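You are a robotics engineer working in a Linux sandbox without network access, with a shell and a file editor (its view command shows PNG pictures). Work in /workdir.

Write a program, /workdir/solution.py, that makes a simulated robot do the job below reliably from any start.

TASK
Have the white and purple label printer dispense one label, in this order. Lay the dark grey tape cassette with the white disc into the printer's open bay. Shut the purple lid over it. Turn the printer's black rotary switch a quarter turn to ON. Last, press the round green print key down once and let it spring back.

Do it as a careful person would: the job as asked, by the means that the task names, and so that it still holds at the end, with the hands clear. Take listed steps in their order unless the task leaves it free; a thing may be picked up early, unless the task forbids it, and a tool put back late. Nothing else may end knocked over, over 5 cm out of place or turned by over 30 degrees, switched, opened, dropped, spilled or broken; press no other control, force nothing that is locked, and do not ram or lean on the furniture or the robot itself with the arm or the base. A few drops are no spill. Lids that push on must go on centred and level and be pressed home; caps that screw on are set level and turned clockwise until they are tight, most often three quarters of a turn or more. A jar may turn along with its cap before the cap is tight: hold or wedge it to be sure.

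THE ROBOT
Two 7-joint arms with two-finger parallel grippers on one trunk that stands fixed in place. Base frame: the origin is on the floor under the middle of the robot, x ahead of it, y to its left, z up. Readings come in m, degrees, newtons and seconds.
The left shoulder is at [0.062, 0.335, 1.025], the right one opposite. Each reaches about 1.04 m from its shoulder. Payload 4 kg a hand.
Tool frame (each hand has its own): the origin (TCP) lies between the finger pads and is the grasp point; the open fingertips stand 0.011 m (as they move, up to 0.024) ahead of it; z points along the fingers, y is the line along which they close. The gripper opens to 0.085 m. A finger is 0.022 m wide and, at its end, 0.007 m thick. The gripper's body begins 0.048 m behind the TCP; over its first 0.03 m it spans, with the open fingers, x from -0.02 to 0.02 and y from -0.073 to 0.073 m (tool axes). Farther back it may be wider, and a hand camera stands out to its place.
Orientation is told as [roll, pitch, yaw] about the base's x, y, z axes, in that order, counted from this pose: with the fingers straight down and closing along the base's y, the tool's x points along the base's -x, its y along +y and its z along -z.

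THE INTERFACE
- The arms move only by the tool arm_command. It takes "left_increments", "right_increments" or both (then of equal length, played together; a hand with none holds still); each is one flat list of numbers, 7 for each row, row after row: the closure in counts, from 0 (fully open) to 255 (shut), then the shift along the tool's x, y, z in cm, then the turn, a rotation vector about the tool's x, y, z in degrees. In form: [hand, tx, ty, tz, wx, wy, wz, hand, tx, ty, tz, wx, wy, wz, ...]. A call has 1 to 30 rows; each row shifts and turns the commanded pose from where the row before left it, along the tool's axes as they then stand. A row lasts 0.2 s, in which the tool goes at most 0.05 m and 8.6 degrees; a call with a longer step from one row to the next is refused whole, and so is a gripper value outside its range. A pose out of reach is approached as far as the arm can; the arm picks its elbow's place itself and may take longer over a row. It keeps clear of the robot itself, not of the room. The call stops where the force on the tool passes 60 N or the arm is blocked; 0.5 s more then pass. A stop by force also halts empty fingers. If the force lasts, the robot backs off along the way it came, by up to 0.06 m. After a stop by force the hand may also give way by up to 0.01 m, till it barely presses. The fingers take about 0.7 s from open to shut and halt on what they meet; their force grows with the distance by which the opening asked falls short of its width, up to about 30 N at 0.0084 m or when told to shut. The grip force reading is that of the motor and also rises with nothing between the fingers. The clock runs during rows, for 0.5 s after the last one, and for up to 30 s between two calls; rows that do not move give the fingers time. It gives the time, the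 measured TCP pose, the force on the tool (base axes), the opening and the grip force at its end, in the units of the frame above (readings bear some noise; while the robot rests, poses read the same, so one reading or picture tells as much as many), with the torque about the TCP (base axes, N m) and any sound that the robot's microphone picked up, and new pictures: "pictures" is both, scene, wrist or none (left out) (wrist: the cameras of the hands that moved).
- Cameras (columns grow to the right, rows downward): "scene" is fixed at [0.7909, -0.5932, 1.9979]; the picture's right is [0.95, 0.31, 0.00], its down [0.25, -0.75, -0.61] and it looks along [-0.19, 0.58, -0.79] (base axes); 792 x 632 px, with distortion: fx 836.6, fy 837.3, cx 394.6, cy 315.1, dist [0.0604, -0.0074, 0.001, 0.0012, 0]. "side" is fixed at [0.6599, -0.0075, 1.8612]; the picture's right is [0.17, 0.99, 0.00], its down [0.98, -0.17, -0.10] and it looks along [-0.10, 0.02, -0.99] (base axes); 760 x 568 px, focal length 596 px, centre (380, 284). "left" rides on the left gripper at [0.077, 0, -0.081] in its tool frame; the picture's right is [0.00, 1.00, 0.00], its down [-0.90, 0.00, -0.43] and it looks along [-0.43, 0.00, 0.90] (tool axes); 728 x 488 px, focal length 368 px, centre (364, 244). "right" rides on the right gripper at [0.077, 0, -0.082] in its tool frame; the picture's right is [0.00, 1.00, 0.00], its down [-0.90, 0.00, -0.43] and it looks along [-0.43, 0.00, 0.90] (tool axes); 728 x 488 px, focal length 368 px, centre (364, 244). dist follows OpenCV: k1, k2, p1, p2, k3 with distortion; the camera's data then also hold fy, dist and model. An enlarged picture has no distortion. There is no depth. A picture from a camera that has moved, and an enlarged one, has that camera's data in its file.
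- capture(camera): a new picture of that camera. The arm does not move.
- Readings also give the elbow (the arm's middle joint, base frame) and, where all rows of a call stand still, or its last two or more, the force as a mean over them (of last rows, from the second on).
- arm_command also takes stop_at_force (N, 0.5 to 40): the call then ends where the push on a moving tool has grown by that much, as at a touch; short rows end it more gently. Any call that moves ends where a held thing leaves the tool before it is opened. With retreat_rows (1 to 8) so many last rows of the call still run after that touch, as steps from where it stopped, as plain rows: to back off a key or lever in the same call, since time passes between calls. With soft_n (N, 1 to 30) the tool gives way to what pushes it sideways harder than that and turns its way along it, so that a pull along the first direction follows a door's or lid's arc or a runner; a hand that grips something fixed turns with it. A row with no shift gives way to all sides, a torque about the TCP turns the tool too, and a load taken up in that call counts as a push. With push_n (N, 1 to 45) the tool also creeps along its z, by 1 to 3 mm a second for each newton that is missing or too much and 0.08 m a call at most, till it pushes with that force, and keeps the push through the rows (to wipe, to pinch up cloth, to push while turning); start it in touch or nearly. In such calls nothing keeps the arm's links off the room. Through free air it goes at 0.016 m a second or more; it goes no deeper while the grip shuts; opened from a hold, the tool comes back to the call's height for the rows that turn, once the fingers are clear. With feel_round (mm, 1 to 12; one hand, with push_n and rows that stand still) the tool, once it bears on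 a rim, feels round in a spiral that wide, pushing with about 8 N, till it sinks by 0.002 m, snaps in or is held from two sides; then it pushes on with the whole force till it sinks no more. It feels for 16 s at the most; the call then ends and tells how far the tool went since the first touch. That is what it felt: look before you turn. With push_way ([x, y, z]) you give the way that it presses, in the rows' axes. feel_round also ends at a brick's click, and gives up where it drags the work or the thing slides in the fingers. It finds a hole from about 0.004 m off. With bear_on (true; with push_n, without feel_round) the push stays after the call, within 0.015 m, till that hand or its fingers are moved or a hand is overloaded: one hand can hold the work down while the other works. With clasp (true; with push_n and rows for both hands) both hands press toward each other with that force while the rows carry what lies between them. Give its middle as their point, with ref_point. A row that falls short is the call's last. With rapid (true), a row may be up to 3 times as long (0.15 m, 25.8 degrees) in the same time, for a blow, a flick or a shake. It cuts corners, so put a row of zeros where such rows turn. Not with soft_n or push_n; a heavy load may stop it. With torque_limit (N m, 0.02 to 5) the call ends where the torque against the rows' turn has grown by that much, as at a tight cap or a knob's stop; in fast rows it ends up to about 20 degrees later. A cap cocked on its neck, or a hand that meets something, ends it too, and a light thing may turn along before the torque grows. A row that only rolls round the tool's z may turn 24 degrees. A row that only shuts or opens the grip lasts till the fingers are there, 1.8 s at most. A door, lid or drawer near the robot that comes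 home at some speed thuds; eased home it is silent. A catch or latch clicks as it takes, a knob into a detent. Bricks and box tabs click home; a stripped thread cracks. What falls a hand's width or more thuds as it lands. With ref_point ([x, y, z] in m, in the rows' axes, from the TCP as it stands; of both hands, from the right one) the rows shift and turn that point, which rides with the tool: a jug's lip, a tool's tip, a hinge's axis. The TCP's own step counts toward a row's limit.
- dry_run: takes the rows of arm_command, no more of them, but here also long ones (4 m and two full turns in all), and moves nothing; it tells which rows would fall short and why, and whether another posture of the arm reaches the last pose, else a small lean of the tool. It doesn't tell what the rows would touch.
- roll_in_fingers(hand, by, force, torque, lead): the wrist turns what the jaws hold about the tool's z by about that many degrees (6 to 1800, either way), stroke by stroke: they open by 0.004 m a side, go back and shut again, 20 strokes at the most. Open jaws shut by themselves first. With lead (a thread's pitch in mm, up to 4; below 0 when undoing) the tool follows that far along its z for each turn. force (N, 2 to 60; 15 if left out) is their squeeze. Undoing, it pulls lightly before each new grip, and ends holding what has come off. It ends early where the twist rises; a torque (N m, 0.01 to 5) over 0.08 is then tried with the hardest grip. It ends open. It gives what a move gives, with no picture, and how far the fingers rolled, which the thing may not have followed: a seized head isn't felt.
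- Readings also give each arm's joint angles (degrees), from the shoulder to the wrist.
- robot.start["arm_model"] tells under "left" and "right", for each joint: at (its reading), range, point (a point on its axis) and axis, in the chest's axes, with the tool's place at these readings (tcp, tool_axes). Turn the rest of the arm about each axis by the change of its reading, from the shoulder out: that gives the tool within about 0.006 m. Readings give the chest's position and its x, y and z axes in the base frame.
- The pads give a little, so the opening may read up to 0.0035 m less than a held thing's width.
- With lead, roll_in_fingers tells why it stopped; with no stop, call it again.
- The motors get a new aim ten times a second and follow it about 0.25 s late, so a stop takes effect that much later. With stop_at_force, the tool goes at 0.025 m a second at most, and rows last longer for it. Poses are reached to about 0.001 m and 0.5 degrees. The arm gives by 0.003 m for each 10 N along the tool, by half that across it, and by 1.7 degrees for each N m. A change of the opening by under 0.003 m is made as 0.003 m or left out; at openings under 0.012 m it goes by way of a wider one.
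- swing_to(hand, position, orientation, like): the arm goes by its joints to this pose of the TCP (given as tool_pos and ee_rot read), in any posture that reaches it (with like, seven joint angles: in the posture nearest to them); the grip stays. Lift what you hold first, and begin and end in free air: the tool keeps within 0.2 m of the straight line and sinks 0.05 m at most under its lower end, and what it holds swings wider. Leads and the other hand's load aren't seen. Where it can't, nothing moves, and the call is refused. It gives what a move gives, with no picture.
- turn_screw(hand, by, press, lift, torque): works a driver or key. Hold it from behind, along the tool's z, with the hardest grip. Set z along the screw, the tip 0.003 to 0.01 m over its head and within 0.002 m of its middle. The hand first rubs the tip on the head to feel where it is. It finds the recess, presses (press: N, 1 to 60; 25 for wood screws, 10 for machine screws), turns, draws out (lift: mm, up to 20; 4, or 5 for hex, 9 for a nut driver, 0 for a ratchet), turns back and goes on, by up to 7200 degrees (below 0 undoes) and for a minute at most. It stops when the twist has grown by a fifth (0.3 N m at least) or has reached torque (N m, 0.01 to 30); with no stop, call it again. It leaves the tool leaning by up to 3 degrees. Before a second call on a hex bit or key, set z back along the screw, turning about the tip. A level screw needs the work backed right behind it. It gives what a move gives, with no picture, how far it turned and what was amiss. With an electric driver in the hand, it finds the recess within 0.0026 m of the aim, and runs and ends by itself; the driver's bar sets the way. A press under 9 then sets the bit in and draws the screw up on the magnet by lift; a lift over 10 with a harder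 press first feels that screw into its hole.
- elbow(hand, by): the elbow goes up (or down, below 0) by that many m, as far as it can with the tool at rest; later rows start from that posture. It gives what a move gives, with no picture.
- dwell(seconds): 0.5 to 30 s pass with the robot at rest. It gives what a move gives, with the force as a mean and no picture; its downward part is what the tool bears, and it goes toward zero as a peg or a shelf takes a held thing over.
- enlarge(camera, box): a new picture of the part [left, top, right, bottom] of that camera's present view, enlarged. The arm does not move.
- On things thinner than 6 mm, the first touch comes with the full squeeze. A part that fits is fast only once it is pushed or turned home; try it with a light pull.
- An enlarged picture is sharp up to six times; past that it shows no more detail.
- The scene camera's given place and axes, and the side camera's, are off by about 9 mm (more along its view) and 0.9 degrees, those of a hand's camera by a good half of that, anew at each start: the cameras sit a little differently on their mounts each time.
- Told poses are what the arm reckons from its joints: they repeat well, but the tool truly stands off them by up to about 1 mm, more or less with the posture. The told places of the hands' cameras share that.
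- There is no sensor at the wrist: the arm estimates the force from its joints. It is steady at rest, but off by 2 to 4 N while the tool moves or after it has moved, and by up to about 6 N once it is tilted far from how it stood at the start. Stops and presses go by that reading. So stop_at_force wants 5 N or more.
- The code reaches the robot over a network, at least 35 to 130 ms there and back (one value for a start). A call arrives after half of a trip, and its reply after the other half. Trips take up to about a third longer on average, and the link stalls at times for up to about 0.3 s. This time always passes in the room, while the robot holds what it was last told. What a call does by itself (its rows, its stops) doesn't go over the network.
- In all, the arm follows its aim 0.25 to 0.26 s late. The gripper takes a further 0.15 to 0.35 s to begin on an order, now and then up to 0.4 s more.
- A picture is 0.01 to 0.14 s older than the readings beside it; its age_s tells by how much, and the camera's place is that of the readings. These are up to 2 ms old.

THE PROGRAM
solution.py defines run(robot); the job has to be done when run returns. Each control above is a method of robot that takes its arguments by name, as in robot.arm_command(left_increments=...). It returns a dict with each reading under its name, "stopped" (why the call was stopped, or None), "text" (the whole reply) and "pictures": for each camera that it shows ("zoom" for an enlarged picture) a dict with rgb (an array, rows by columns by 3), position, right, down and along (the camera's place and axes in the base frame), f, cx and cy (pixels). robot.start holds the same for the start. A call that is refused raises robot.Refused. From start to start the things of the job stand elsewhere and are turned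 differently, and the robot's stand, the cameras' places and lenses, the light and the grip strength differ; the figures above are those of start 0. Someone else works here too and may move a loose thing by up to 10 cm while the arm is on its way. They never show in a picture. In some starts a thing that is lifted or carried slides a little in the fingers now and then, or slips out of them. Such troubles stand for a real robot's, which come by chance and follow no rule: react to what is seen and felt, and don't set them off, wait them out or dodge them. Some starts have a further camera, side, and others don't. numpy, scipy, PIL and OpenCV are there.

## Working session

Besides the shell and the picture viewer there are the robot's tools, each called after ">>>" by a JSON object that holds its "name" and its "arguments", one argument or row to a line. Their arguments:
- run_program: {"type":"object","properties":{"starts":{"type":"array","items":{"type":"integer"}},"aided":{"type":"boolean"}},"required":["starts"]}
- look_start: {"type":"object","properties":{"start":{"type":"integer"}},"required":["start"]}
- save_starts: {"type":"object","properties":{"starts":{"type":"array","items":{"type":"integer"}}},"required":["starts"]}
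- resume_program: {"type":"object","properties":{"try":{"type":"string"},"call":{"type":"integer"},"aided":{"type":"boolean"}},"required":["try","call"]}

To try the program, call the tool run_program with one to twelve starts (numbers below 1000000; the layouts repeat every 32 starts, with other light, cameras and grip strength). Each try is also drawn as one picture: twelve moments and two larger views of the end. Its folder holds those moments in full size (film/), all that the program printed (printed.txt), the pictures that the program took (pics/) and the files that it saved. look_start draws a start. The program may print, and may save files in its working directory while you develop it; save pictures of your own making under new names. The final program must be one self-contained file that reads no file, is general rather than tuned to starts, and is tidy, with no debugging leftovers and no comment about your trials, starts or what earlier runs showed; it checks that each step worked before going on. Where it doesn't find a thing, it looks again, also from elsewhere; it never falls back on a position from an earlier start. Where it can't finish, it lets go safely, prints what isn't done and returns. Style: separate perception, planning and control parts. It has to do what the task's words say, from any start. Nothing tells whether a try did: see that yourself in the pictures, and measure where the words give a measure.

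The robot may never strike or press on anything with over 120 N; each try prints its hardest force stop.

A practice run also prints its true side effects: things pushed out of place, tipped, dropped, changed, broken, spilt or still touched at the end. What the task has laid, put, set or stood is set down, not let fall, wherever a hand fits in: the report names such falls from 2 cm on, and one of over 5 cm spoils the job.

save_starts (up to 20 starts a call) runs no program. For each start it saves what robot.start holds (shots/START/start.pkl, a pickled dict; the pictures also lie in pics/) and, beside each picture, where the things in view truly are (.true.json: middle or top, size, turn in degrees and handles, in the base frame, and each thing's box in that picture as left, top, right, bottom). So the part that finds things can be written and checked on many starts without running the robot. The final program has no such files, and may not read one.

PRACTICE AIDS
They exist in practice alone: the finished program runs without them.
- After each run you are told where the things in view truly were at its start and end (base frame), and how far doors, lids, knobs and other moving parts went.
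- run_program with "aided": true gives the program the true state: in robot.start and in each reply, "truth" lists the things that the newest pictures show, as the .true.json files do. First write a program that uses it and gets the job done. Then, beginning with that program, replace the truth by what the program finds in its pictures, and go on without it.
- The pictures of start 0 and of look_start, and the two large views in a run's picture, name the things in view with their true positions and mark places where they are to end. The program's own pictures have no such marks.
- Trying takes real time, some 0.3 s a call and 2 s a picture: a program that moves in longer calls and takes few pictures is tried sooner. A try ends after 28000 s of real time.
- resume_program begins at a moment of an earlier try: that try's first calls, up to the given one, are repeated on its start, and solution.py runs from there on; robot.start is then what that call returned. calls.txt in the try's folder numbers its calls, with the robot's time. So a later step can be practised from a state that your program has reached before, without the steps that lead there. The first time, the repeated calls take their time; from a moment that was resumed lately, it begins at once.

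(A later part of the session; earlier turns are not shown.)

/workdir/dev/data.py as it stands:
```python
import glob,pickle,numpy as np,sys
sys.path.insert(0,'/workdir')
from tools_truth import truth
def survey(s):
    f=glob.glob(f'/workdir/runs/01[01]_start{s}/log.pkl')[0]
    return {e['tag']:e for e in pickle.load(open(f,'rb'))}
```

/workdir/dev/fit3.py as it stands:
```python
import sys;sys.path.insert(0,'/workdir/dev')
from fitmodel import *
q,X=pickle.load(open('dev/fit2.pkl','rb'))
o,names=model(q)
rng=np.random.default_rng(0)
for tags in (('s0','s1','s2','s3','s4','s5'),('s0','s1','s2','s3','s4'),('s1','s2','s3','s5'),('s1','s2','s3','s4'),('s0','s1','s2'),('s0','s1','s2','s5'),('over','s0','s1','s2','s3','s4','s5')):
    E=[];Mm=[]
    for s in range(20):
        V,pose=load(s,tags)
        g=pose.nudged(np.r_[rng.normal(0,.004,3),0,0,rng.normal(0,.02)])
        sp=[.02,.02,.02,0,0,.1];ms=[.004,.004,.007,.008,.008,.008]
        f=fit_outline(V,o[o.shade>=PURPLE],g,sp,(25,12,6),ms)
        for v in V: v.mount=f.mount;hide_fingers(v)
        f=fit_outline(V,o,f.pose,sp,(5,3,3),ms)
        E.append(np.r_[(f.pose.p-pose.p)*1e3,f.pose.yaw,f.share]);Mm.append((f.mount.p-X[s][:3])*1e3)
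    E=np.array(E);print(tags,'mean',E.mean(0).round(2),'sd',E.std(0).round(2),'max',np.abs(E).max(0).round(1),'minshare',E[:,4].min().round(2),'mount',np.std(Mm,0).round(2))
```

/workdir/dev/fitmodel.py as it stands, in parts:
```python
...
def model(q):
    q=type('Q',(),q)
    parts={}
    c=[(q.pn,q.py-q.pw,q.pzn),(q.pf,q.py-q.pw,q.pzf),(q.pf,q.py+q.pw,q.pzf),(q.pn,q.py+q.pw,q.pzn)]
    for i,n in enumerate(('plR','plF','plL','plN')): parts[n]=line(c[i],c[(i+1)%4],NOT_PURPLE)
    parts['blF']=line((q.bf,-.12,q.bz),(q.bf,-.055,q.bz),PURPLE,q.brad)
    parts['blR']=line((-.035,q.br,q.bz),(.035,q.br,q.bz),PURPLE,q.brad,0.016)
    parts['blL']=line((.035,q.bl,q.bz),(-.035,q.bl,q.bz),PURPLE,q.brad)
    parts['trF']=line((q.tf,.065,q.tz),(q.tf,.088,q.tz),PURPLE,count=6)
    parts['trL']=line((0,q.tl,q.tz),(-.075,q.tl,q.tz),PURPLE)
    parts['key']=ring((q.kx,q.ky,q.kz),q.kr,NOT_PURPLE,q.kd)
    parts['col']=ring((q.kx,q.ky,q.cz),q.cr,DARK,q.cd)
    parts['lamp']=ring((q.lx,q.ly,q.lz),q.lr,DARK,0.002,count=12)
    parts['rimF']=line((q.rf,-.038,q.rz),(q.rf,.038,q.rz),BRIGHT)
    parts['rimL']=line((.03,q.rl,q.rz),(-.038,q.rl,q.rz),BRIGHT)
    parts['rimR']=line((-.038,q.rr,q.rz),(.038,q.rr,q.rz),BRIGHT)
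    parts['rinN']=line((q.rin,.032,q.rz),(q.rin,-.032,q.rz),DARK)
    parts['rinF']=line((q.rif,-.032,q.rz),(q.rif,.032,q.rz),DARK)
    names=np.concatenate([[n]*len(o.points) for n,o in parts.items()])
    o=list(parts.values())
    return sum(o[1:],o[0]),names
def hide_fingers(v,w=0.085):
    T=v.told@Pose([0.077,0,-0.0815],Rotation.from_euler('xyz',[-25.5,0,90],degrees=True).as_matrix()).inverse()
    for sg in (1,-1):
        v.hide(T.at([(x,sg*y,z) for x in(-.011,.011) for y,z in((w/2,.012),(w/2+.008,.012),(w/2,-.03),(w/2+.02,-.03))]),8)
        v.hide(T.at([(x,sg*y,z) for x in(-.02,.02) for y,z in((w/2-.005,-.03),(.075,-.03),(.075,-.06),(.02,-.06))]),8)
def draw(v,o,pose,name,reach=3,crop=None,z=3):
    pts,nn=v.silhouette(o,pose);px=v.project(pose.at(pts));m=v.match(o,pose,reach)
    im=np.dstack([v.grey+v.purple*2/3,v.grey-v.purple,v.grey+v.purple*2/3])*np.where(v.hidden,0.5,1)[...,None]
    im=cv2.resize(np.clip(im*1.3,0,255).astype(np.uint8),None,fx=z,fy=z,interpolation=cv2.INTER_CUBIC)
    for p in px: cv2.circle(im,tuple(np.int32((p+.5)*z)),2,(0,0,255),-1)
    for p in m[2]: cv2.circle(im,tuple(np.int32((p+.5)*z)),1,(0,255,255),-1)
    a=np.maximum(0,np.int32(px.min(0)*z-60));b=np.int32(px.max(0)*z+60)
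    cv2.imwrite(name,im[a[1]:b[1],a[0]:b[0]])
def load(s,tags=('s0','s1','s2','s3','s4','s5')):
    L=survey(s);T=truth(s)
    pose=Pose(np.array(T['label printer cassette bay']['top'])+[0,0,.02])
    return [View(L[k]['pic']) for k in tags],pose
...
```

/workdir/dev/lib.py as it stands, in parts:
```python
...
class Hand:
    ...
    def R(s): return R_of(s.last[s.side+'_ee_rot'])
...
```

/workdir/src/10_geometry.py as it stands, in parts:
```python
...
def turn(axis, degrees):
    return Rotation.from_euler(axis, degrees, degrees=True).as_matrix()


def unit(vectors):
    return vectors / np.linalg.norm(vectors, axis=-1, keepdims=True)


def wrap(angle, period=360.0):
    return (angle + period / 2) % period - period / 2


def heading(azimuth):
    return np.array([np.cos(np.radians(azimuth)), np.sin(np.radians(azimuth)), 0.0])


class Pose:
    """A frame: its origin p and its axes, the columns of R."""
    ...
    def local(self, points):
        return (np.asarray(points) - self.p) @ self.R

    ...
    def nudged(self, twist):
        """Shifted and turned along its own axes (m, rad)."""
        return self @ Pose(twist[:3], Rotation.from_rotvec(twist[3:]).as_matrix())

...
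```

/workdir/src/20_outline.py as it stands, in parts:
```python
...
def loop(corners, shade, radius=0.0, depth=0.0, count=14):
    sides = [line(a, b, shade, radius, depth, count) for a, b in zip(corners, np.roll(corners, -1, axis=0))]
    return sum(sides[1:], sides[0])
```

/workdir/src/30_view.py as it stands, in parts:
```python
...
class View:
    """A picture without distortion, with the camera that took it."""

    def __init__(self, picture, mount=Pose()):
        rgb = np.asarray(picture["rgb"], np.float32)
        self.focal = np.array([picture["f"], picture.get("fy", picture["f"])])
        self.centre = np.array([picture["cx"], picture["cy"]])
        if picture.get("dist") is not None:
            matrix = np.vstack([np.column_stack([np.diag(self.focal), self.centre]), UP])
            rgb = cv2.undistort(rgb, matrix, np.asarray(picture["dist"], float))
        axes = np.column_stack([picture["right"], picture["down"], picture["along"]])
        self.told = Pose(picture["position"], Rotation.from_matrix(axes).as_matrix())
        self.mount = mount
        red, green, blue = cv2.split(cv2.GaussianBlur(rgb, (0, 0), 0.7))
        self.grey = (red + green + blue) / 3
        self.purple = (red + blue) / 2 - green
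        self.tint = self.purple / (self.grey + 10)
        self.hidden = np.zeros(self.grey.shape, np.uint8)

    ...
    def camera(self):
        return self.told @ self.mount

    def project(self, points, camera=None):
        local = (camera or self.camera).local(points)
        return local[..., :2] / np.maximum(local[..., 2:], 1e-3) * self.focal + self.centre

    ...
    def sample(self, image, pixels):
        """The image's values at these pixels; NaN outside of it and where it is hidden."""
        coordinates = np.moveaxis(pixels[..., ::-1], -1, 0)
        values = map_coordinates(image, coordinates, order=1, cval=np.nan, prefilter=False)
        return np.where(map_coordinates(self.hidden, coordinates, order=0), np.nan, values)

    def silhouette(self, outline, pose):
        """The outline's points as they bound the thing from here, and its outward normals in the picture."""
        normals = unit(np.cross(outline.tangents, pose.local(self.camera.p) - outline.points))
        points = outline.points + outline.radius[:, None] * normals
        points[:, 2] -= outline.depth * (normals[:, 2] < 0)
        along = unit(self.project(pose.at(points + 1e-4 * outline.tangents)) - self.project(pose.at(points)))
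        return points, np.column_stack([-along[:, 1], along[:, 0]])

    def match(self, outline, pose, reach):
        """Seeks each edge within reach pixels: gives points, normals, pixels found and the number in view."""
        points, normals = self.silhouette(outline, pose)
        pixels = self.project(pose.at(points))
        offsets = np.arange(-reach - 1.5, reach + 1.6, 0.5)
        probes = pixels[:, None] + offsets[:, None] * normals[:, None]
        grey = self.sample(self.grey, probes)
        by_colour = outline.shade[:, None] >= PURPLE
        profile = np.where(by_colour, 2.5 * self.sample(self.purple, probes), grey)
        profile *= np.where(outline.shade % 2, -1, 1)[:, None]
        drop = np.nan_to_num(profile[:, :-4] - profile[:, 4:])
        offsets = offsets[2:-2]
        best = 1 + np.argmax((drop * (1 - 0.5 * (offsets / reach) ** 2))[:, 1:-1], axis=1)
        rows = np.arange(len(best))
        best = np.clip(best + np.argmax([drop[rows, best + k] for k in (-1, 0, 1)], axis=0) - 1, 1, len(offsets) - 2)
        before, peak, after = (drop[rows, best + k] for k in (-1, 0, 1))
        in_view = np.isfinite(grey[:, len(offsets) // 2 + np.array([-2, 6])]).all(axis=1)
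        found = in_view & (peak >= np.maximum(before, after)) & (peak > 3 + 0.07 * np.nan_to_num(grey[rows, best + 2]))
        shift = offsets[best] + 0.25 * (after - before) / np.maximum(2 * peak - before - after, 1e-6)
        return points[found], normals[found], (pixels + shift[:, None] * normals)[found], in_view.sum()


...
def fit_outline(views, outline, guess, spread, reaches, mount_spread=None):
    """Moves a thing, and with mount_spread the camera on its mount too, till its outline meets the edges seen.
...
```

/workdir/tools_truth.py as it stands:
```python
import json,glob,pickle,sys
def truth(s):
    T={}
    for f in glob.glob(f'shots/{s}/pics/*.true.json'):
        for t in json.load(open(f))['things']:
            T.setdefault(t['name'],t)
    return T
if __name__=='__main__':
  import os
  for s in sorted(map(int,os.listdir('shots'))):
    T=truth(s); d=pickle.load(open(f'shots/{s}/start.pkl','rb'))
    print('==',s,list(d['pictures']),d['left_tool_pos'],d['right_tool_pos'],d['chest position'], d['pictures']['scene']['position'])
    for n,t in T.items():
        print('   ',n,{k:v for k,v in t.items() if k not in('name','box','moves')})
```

View /workdir/v/m6.png

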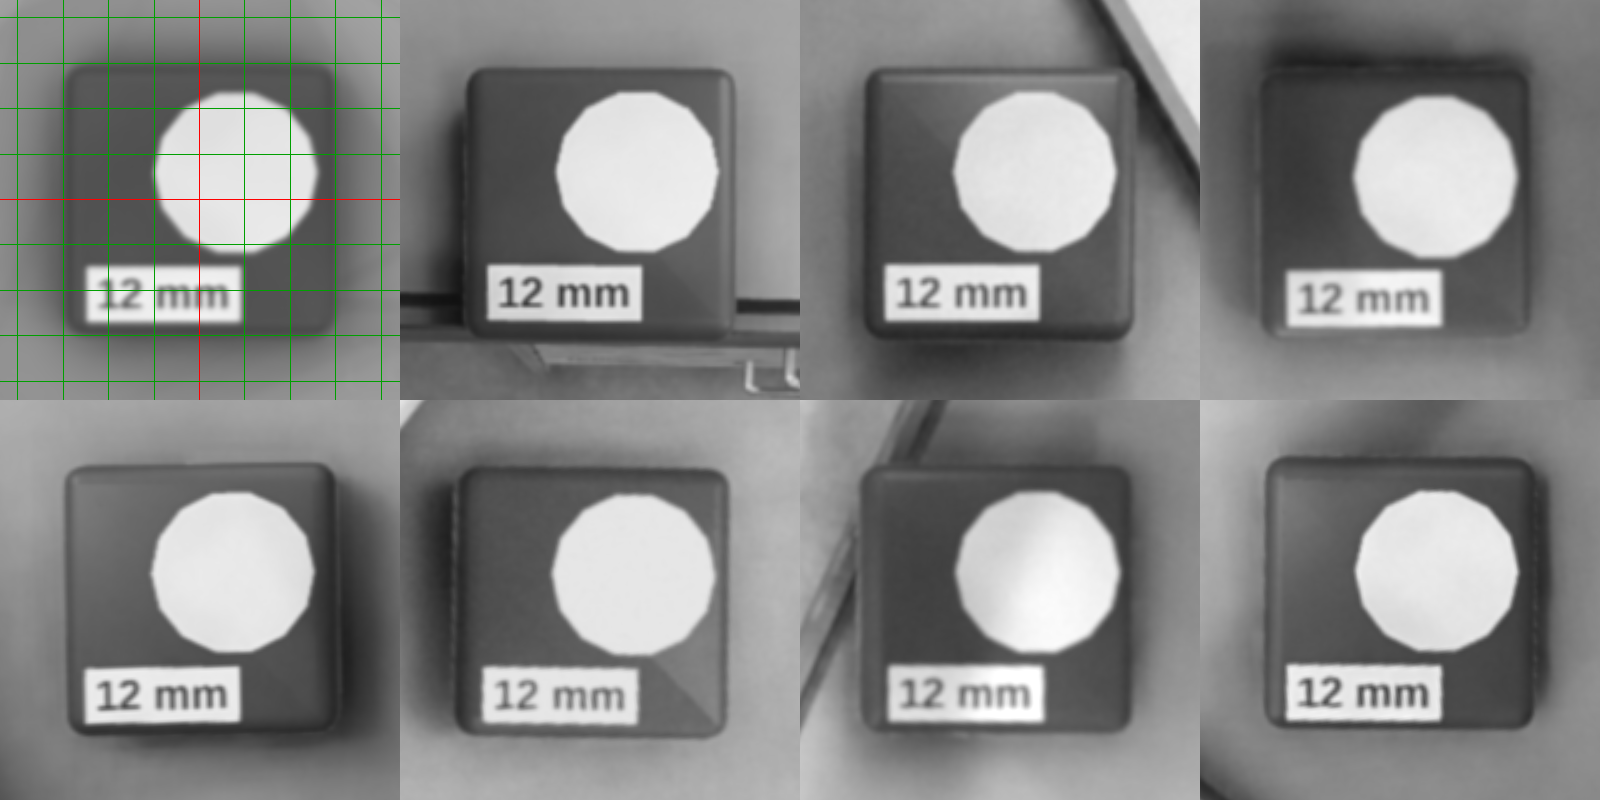

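```bash
cd /workdir && cat > dev/cas2.py <<'E'
import sys;sys.path.insert(0,'/workdir/dev')
from fitmodel import *
Ms=pickle.load(open('dev/mounts1.pkl','rb'))
q=dict(dx=.008,dy=.006,dr=.018,dz=.008,x0=-.025,x1=.0093,y0=-.027,y1=-.0148,lz=.008)
def cm(q):
    q=type('Q',(),q)
    return loop(np.array([(q.dx,q.dy,q.dz)+q.dr*heading(a) for a in np.arange(14)*360/14]),BRIGHT,count=2)+loop(np.array([(q.x0,q.y0,q.lz),(q.x1,q.y0,q.lz),(q.x1,q.y1,q.lz),(q.x0,q.y1,q.lz)]),BRIGHT,count=7)
D=[]
for s in range(20):
    L=survey(s);T=truth(s);c=T['tape cassette']
    off=Ms[s][2]-(np.array(T['label printer cassette bay']['top'])+[0,0,.02])
    pose=Pose(np.array(c['centre'])+off,turn('z',c['yaw']))
    for k in('c0','c1','over','s0','s1','s2','s4'):
        v=View(L[k]['pic'],Pose(*Ms[s][:2]));hide_fingers(v)
        f=fit_outline([v],cm(q),pose,[.003,.003,.0001,0,0,.03],(5,3))
        if f.count>50: D.append((s,k,v,pose,f.pose))
print(len(D))
keys=list(q);n=len(keys);X=np.zeros((len(D),4));sg=np.array([.001,.001,.0007,.01])
def tw(x):return np.r_[x[:3],0,0,x[3]]
for it in range(5):
    H=np.eye(n+4*len(D));g=np.zeros(len(H));o=cm(q);os_=[cm({**q,k:q[k]+1e-5}) for k in keys];R=[]
    for i,(s,k,v,pose,fp) in enumerate(D):
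        cur=fp if it==0 else pose.nudged(tw(X[i]))
        p,nn,px,_=v.match(o,cur,2.5);idx=[np.argmin(np.abs(o.points-a).sum(1)) for a in p]
        rs=lambda o,x:np.sum((v.project(pose.nudged(tw(x)).at(o.points[idx]))-px)*nn,1)
        r=rs(o,X[i]);J=np.array([(rs(o2,X[i])-r)/1e-5 for o2 in os_]+[(rs(o,X[i]+1e-5*e)-r)/1e-5 for e in np.eye(4)])
        w=1/(1+(r/(3 if it==0 else .7))**2)/.5**2;ix=np.r_[:n,n+4*i:n+4*i+4];H[np.ix_(ix,ix)]+=(J*w)@J.T;g[ix]+=(J*w)@r;j=ix[n:];H[j,j]+=1/sg**2;g[j]+=X[i]/sg**2;R.append(r)
    d=-np.linalg.solve(H,g)
    for k,dd in zip(keys,d):q[k]+=dd
    X+=d[n:].reshape(-1,4)
print(np.median(np.abs(np.concatenate(R))),{k:round(float(v)*1e3,2) for k,v in q.items()},X.std(0))
for tag in('c0','c1','over'):
  for sp in([.01,.01,.02,0,0,.1],[.01,.01,.02,.3,.3,.1]):
    E=[]
    for s,k,v,pose,fp in D:
        if k==tag:
            f=fit_outline([v],cm(q),fp,sp,(4,2.5,2.5));E.append(np.r_[(f.pose.p-pose.p)*1e3,wrap(f.pose.yaw-pose.yaw),f.pose.slope,f.share])
    print(tag,len(E),np.mean(E,0).round(2),np.std(E,0).round(2),np.abs(E).max(0).round(1))
E
python3 dev/cas2.py
```

```text
64
0.07936580106615446 {'dx': 7.98, 'dy': 6.08, 'dr': 18.26, 'dz': 5.42, 'x0': -25.32, 'x1': 9.19, 'y0': -27.23, 'y1': -14.77, 'lz': 5.64} [0.00060175 0.00055605 0.00051174 0.00768564]
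c0 20 [ 0.25 -0.04 -0.29  0.07  0.    1.  ] [0.37 0.31 0.99 0.5  0.   0.  ] [0.8 0.7 2.2 1.  0.  1. ]
c0 20 [ 0.22 -0.   -0.21  0.13  1.21  1.  ] [0.38 0.33 0.86 0.5  0.86 0.  ] [0.9 0.8 1.8 1.1 3.4 1. ]
c1 20 [ 0.76 -0.23 -0.22  0.02  0.    1.  ] [0.45 0.41 0.61 0.53 0.   0.  ] [1.7 1.  1.6 1.1 0.  1. ]
c1 20 [ 0.77 -0.21 -0.29  0.06  0.67  1.  ] [0.45 0.42 0.56 0.54 0.4  0.  ] [1.8 1.1 1.5 1.2 1.6 1. ]
over 17 [ 0.01 -0.21  1.04  0.06  0.    1.  ] [0.87 0.64 1.75 0.53 0.   0.  ] [2.4 1.4 4.7 1.1 0.  1. ]
over 17 [ 0.04 -0.21  1.07  0.07  1.13  1.  ] [0.86 0.67 1.72 0.58 0.73 0.  ] [2.4 1.9 4.6 1.2 2.6 1. ]
```

```bash
cd /workdir && for g in 1.0 1.5 2.2; do sed -e "s/^Ms=pickle/_m=View.__init__\ndef _i(s,p,m=Pose()):\n    _m(s,p,m);s.grey=cv2.GaussianBlur((255*(p['rgb'].astype(np.float32)\/255)**$g).mean(2),(0,0),.7)\nView.__init__=_i\nMs=pickle/" dev/cas2.py > dev/_t.py; echo g $g; python3 dev/_t.py | sed -n '2p;3p;5p;7p'; done; python3 - <<'E'
import sys;sys.path.insert(0,'/workdir/dev')
from data import *
for s in (0,2,7):
    im=survey(s)['c1']['pic']['rgb'][...,1]
    print(im[203,340:425])
E
```

```text
g 1.0
0.07936574146154289 {'dx': 7.98, 'dy': 6.08, 'dr': 18.26, 'dz': 5.42, 'x0': -25.32, 'x1': 9.19, 'y0': -27.23, 'y1': -14.77, 'lz': 5.64} [0.00060175 0.00055605 0.00051174 0.00768564]
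c0 20 [ 0.25 -0.04 -0.29  0.07  0.    1.  ] [0.37 0.31 0.99 0.5  0.   0.  ] [0.8 0.7 2.2 1.  0.  1. ]
c1 20 [ 0.76 -0.23 -0.22  0.02  0.    1.  ] [0.45 0.41 0.61 0.53 0.   0.  ] [1.7 1.  1.6 1.1 0.  1. ]
over 17 [ 0.01 -0.21  1.04  0.06  0.    1.  ] [0.87 0.64 1.75 0.53 0.   0.  ] [2.4 1.4 4.7 1.1 0.  1. ]
g 1.5
0.0666957534849727 {'dx': 7.96, 'dy': 6.07, 'dr': 18.21, 'dz': 5.56, 'x0': -25.28, 'x1': 9.14, 'y0': -27.17, 'y1': -14.8, 'lz': 5.77} [0.00058176 0.00054655 0.00037716 0.0077429 ]
c0 20 [ 0.24 -0.04 -0.3   0.07  0.    1.  ] [0.35 0.31 0.68 0.5  0.   0.  ] [0.8 0.8 1.6 1.  0.  1. ]
c1 20 [ 0.71 -0.23 -0.17  0.03  0.    1.  ] [0.42 0.41 0.42 0.54 0.   0.  ] [1.6 1.  1.1 1.1 0.  1. ]
over 17 [ 0.01 -0.24  0.88  0.06  0.    1.  ] [0.76 0.57 1.09 0.53 0.   0.  ] [2.3 1.2 3.2 1.1 0.  1. ]
g 2.2
0.05940894223747756 {'dx': 7.95, 'dy': 6.06, 'dr': 18.15, 'dz': 5.73, 'x0': -25.21, 'x1': 9.09, 'y0': -27.1, 'y1': -14.84, 'lz': 5.9} [0.00056132 0.00053675 0.00027763 0.00770415]
c0 20 [ 0.21 -0.05 -0.28  0.05  0.    1.  ] [0.33 0.32 0.37 0.5  0.   0.  ] [0.8 0.9 1.1 1.  0.  1. ]
c1 20 [ 0.65 -0.23 -0.1   0.02  0.    1.  ] [0.4  0.41 0.35 0.53 0.   0.  ] [1.5 1.1 1.  1.1 0.  1. ]
over 17 [ 0.03 -0.26  0.7   0.06  0.    1.  ] [0.66 0.52 0.56 0.52 0.   0.  ] [2.1 1.1 1.6 1.1 0.  1. ]
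[ 75  75  75  75  77  76  77  78  78  78  77  78 144 242 238 235 235 235
 236 236 236 238 237 238 238 238 239 238 239 240 241 241 239 239 240 241
 239 239 238 239 239 239 239 239 240 239 241 239 239 240 240 239 240 240
 241 240 239 240 240 242 241 241 241 242 241 242 243 243 242 243 244 244
 244 243 243 244 242 243 243 246 232 122 118 133 133]
[189 189 191 193 192 193 192 192 192 192 191 191 191 191 192 193 195 193
 192 195 195 194 194 196 194 194 196 196 195 196 196 196 195 195 195 193
 194 193 192 193 194 192 192 192 193 189 161 111  73  67  70  70  68  68
  69  70  70  69  68  69  70  67  66  68  67  66  66  68  70  71  71  72
  71  72  75  79  82  82  85  89  96 104 106 107 109]
[181 180 178 176 176 177 177 175 176 176 175 176 178 178 179 181 180 181
 184 181 164 101  64  51  53  58  60  59  59  59  60  60  60  61  60  60
  60  60  59  58  59  59  61  62  61  61  63  63  62  62  62  61  64  63
  64  65  66  64  64  65  67  66  66  66  66  65  64  65  64  61  59  58
  60  61  64  68  77  79  80  76  72  63  60  79  90]
```

```bash
cd /workdir && cat > src/20_outline.py <<'E'
BRIGHT, DARK, PURPLE, NOT_PURPLE = range(4)


@dataclass
class Outline:
    """Points along a thing's edges, counterclockwise as seen from above.

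    shade tells how the inside looks against the outside. Where an edge tops an upright wall of
    some depth, the wall's foot bounds the thing when that side is in sight.
    """

    points: np.ndarray
    tangents: np.ndarray
    shade: np.ndarray
    depth: np.ndarray

    def __add__(self, other):
        return Outline(*(np.concatenate(pair) for pair in zip(vars(self).values(), vars(other).values())))

    def __getitem__(self, chosen):
        return Outline(*(field[chosen] for field in vars(self).values()))


def line(start, end, shade, depth=0.0, count=14):
    tangents = np.tile(unit(np.subtract(end, start)), (count, 1))
    return Outline(np.linspace(start, end, count + 2)[1:-1], tangents, np.full(count, shade), np.full(count, depth))


def loop(corners, shade, depth=0.0, count=14):
    sides = [line(a, b, shade, depth, count) for a, b in zip(corners, np.roll(corners, -1, axis=0))]
    return sum(sides[1:], sides[0])


def rectangle(xs, ys, z):
    return np.array([(xs[0], ys[0], z), (xs[1], ys[0], z), (xs[1], ys[1], z), (xs[0], ys[1], z)])


def circle(centre, radius, count=24):
    return centre + radius * np.array([heading(azimuth) for azimuth in np.arange(count) * 360 / count])


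E
python3 - <<'E'
import re
s=open('/workdir/src/30_view.py').read()
s=s.replace('''        rgb = np.asarray(picture["rgb"], np.float32)
''','''        rgb = (np.asarray(picture["rgb"], np.float32) / 255) ** 2.2
''')
s=s.replace('''self.tint = self.purple / (self.grey + 10)''','''self.tint = self.purple / (self.grey + 0.003)''')
s=s.replace('''        normals = unit(np.cross(outline.tangents, pose.local(self.camera.p) - outline.points))
        points = outline.points + outline.radius[:, None] * normals
        points[:, 2] -= outline.depth * (normals[:, 2] < 0)
''','''        wall_in_sight = np.cross(outline.tangents, pose.local(self.camera.p) - outline.points)[:, 2] < 0
        points = outline.points - np.outer(outline.depth * wall_in_sight, UP)
''')
s=s.replace("(peak > 3 + 0.07 * np.nan_to_num(grey[rows, best + 2]))","(peak > 0.003 + 0.15 * np.nan_to_num(grey[rows, best + 2]))")
s=s.replace('"""A picture without distortion, with the camera that took it."""','"""A picture in linear light and without distortion, with the camera that took it."""')
open('/workdir/src/30_view.py','w').write(s)
s=open('/workdir/dev/fitmodel.py').read()
s=s.replace("PURPLE,q.brad,0.016","PURPLE,0.016").replace("PURPLE,q.brad)","PURPLE)")
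s=s.replace("ring((q.kx,q.ky,q.kz),q.kr,NOT_PURPLE,q.kd)","loop(circle((q.kx,q.ky,q.kz),q.kr),NOT_PURPLE,0,1)").replace("ring((q.kx,q.ky,q.cz),q.cr,DARK,q.cd)","loop(circle((q.kx,q.ky,q.cz),q.cr),DARK,q.cd,1)").replace("ring((q.lx,q.ly,q.lz),q.lr,DARK,0.002,count=12)","loop(circle((q.lx,q.ly,q.lz),q.lr,12),DARK,0.002,1)")
s=s.replace("line((0,q.tl,q.tz),(-.075,q.tl,q.tz),PURPLE)","line((0.02,q.tl,q.tz),(-.068,q.tl,q.tz),PURPLE)")
s=s.replace("im=np.dstack([v.grey+v.purple*2/3,v.grey-v.purple,v.grey+v.purple*2/3])*","im=255*np.dstack([v.grey+v.purple/3,v.grey-v.purple*2/3,v.grey+v.purple/3]).clip(0,1)**.45*")
open('/workdir/dev/fitmodel.py','w').write(s)
E
python3 dev/fit2.py 0.00001 | tail -4; sed -i "s/^for tags in .*/for tags in (('s0','s1','s2','s3','s4','s5'),('s0','s1','s2','s3','s4'),('s1','s2','s3','s5'),('over','s0','s1','s2','s3')):/" dev/fit3.py; python3 dev/fit3.py; python3 dev/fit4.py;  python3 dev/cas2.py
```

```text
7 0.409 28459
{'pn': -27.7, 'pf': 26.9, 'pw': 27.4, 'pzn': 0.8, 'pzf': 1.0, 'py': -84.5, 'bf': 40.6, 'br': -121.3, 'bl': -45.6, 'brad': 4.0, 'bz': -1.5, 'tf': 26.7, 'tl': 85.7, 'tz': -37.0, 'tn': -80.0, 'kx': -74.8, 'ky': -89.7, 'kr': 10.2, 'kz': -12.9, 'kd': 6.0, 'cr': 14.7, 'cz': -21.5, 'cd': 2.7, 'lx': -74.6, 'ly': -54.8, 'lr': 4.9, 'lz': -22.1, 'rf': 38.6, 'rl': 38.4, 'rr': -39.7, 'rin': -34.5, 'rif': 33.1, 'rz': -0.2}
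{'plR': (0.31, 0.98), 'plF': (0.3, 0.86), 'plL': (0.33, 1.0), 'plN': (0.34, 1.0), 'blF': (0.35, 0.95), 'blR': (0.32, 0.99), 'blL': (0.68, 0.72), 'trF': (0.53, 0.96), 'trL': (0.49, 0.86), 'key': (0.54, 0.97), 'col': (0.44, 0.99), 'lamp': (0.35, 1.0), 'rimF': (0.33, 1.0), 'rimL': (0.39, 1.0), 'rimR': (0.5, 0.99), 'rinN': (0.37, 0.99), 'rinF': (0.61, 0.96)}
[ 0.38 -0.15  1.79 -0.03  0.29 -0.07  0.  ] [2.29 3.49 5.18 0.37 0.37 0.27 0.  ]
('s0', 's1', 's2', 's3', 's4', 's5') mean [-0.14  0.05 -0.01  0.08  0.9 ] sd [1.1  0.94 0.46 0.38 0.03] max [2.3 2.3 1.1 0.7 0.9] minshare 0.86 mount [0.62 1.34 0.47]
('s0', 's1', 's2', 's3', 's4') mean [-0.11  0.04 -0.03  0.05  0.91] sd [1.12 0.92 0.46 0.27 0.02] max [2.4 2.2 0.9 0.6 0.9] minshare 0.87 mount [0.79 1.41 0.51]
('s1', 's2', 's3', 's5') mean [-0.2   0.04  0.01  0.12  0.9 ] sd [1.05 0.95 0.5  0.35 0.02] max [2.2 2.3 1.4 0.6 0.9] minshare 0.88 mount [0.62 1.25 0.48]
('over', 's0', 's1', 's2', 's3') mean [-0.35  0.06  0.22  0.05  0.9 ] sd [1.05 0.94 0.44 0.15 0.03] max [2.3 2.2 1.2 0.4 0.9] minshare 0.86 mount [0.7  1.24 0.49]
64
0.0604405570775092 {'dx': 7.94, 'dy': 6.03, 'dr': 18.15, 'dz': 5.91, 'x0': -25.23, 'x1': 9.07, 'y0': -27.14, 'y1': -14.87, 'lz': 6.08} [0.00060237 0.00060604 0.00029246 0.00804372]
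c0 20 [ 0.25 -0.05 -0.28  0.04  0.    1.  ] [0.35 0.32 0.37 0.52 0.   0.  ] [0.8 0.9 1.2 1.1 0.  1. ]
c0 20 [ 0.24 -0.05 -0.26  0.05  0.61  1.  ] [0.36 0.32 0.38 0.53 0.38 0.  ] [0.9 0.8 1.3 1.1 1.7 1. ]
c1 20 [ 0.66 -0.13 -0.09 -0.    0.    1.  ] [0.36 0.44 0.37 0.56 0.   0.  ] [1.4 1.2 1.1 1.2 0.  1. ]
c1 20 [ 0.69 -0.13 -0.17 -0.01  0.51  1.  ] [0.37 0.43 0.4  0.57 0.2  0.  ] [1.5 1.2 1.4 1.1 0.9 1. ]
over 17 [ 0.08 -0.43  0.6   0.04  0.    1.  ] [0.75 0.6  0.69 0.55 0.   0.  ] [2.4 1.4 1.7 1.2 0.  1. ]
over 17 [ 0.07 -0.44  0.54  0.07  0.76  1.  ] [0.74 0.62 0.83 0.58 0.44 0.  ] [2.4 1.5 1.8 1.2 1.7 1. ]
```

```bash
cd /workdir && cat > dev/knob1.py <<'E'
import sys;sys.path.insert(0,'/workdir/dev')
from fitmodel import *
Ms=pickle.load(open('dev/mounts1.pkl','rb'))
Vs=[]
for s in range(20):
    V,_=load(s)
    for v in V: v.mount=Pose(*Ms[s][:2]);Vs.append((v,Pose(*Ms[s][2:])))
def avg(G):
    return np.nanmean([(lambda im:im/np.median(v.sample(v.grey,v.project(p.at([(-.095,y,-.025) for y in(-.05,-.03,0,.02)])))))(v.sample(v.grey,v.project(p.at(G)))) for v,p in Vs],0)
g=(np.arange(300)-149.5)*0.0002
out=[]
for z in(.024,.026,.028,.030,.032):
    a,b=np.meshgrid(g,g);G=np.stack([-b,-a,np.full_like(a,z)],-1)@turn('z',45).T+[0,-.085,0]
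    im=avg(G);print(z,im[90:130,140:160].max().round(2));im=cv2.cvtColor((255*im.clip(0,1)**.4).astype(np.uint8),cv2.COLOR_GRAY2BGR)
    for k in range(-2,3):
        x=int(149.5+k*50);cv2.line(im,(x,0),(x,299),(0,120,0),1);cv2.line(im,(0,x),(299,x),(0,120,0),1)
    out.append(im)
row2=[]
for a in(106,108,110,112,114):
    u,w=np.meshgrid((np.arange(300)-149.5)*.0004,(260-np.arange(300))*.0004)
    G=np.array([.041,0,.002])+w[...,None]*np.array([-np.cos(np.radians(a)),0,np.sin(np.radians(a))])-u[...,None]*np.array([0,1,0])
    im=np.nanmean([v.sample(v.tint,v.project(p.at(G))) for v,p in Vs],0)
    im=cv2.cvtColor((100+im*150).clip(0,255).astype(np.uint8),cv2.COLOR_GRAY2BGR)
    for x in(50,150,250):cv2.line(im,(x,0),(x,299),(0,120,0),1)
    for x in(260,60,35,10):cv2.line(im,(0,x),(299,x),(0,120,0),1)
    row2.append(im)
cv2.imwrite('v/m7.png',np.vstack([np.hstack(out),np.hstack(row2)]))
E
python3 dev/knob1.py; python3 - <<'E'
import pickle,cv2,numpy as np
ims=[]
for r in ('004','005','006','007','008'):
    for e in pickle.load(open(f'/workdir/runs/{r}_start1/log.pkl','rb')):
        if e[0] in('held','over','placed','pressed','shut','above','gripped','end','end2','at'):
            im=cv2.resize(e[3]['rgb'],(480,322));cv2.putText(im,r+e[0],(5,20),0,.6,(255,255,0),2);ims.append(im)
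ims=ims[1:13]
cv2.imwrite('/workdir/v/m8.png',np.vstack([np.hstack(ims[i:i+4]) for i in (0,4,8)])[...,::-1])
E
```

```text
0.024 0.67
0.026 1.17
0.028 1.38
0.03 1.39
0.032 1.05
```

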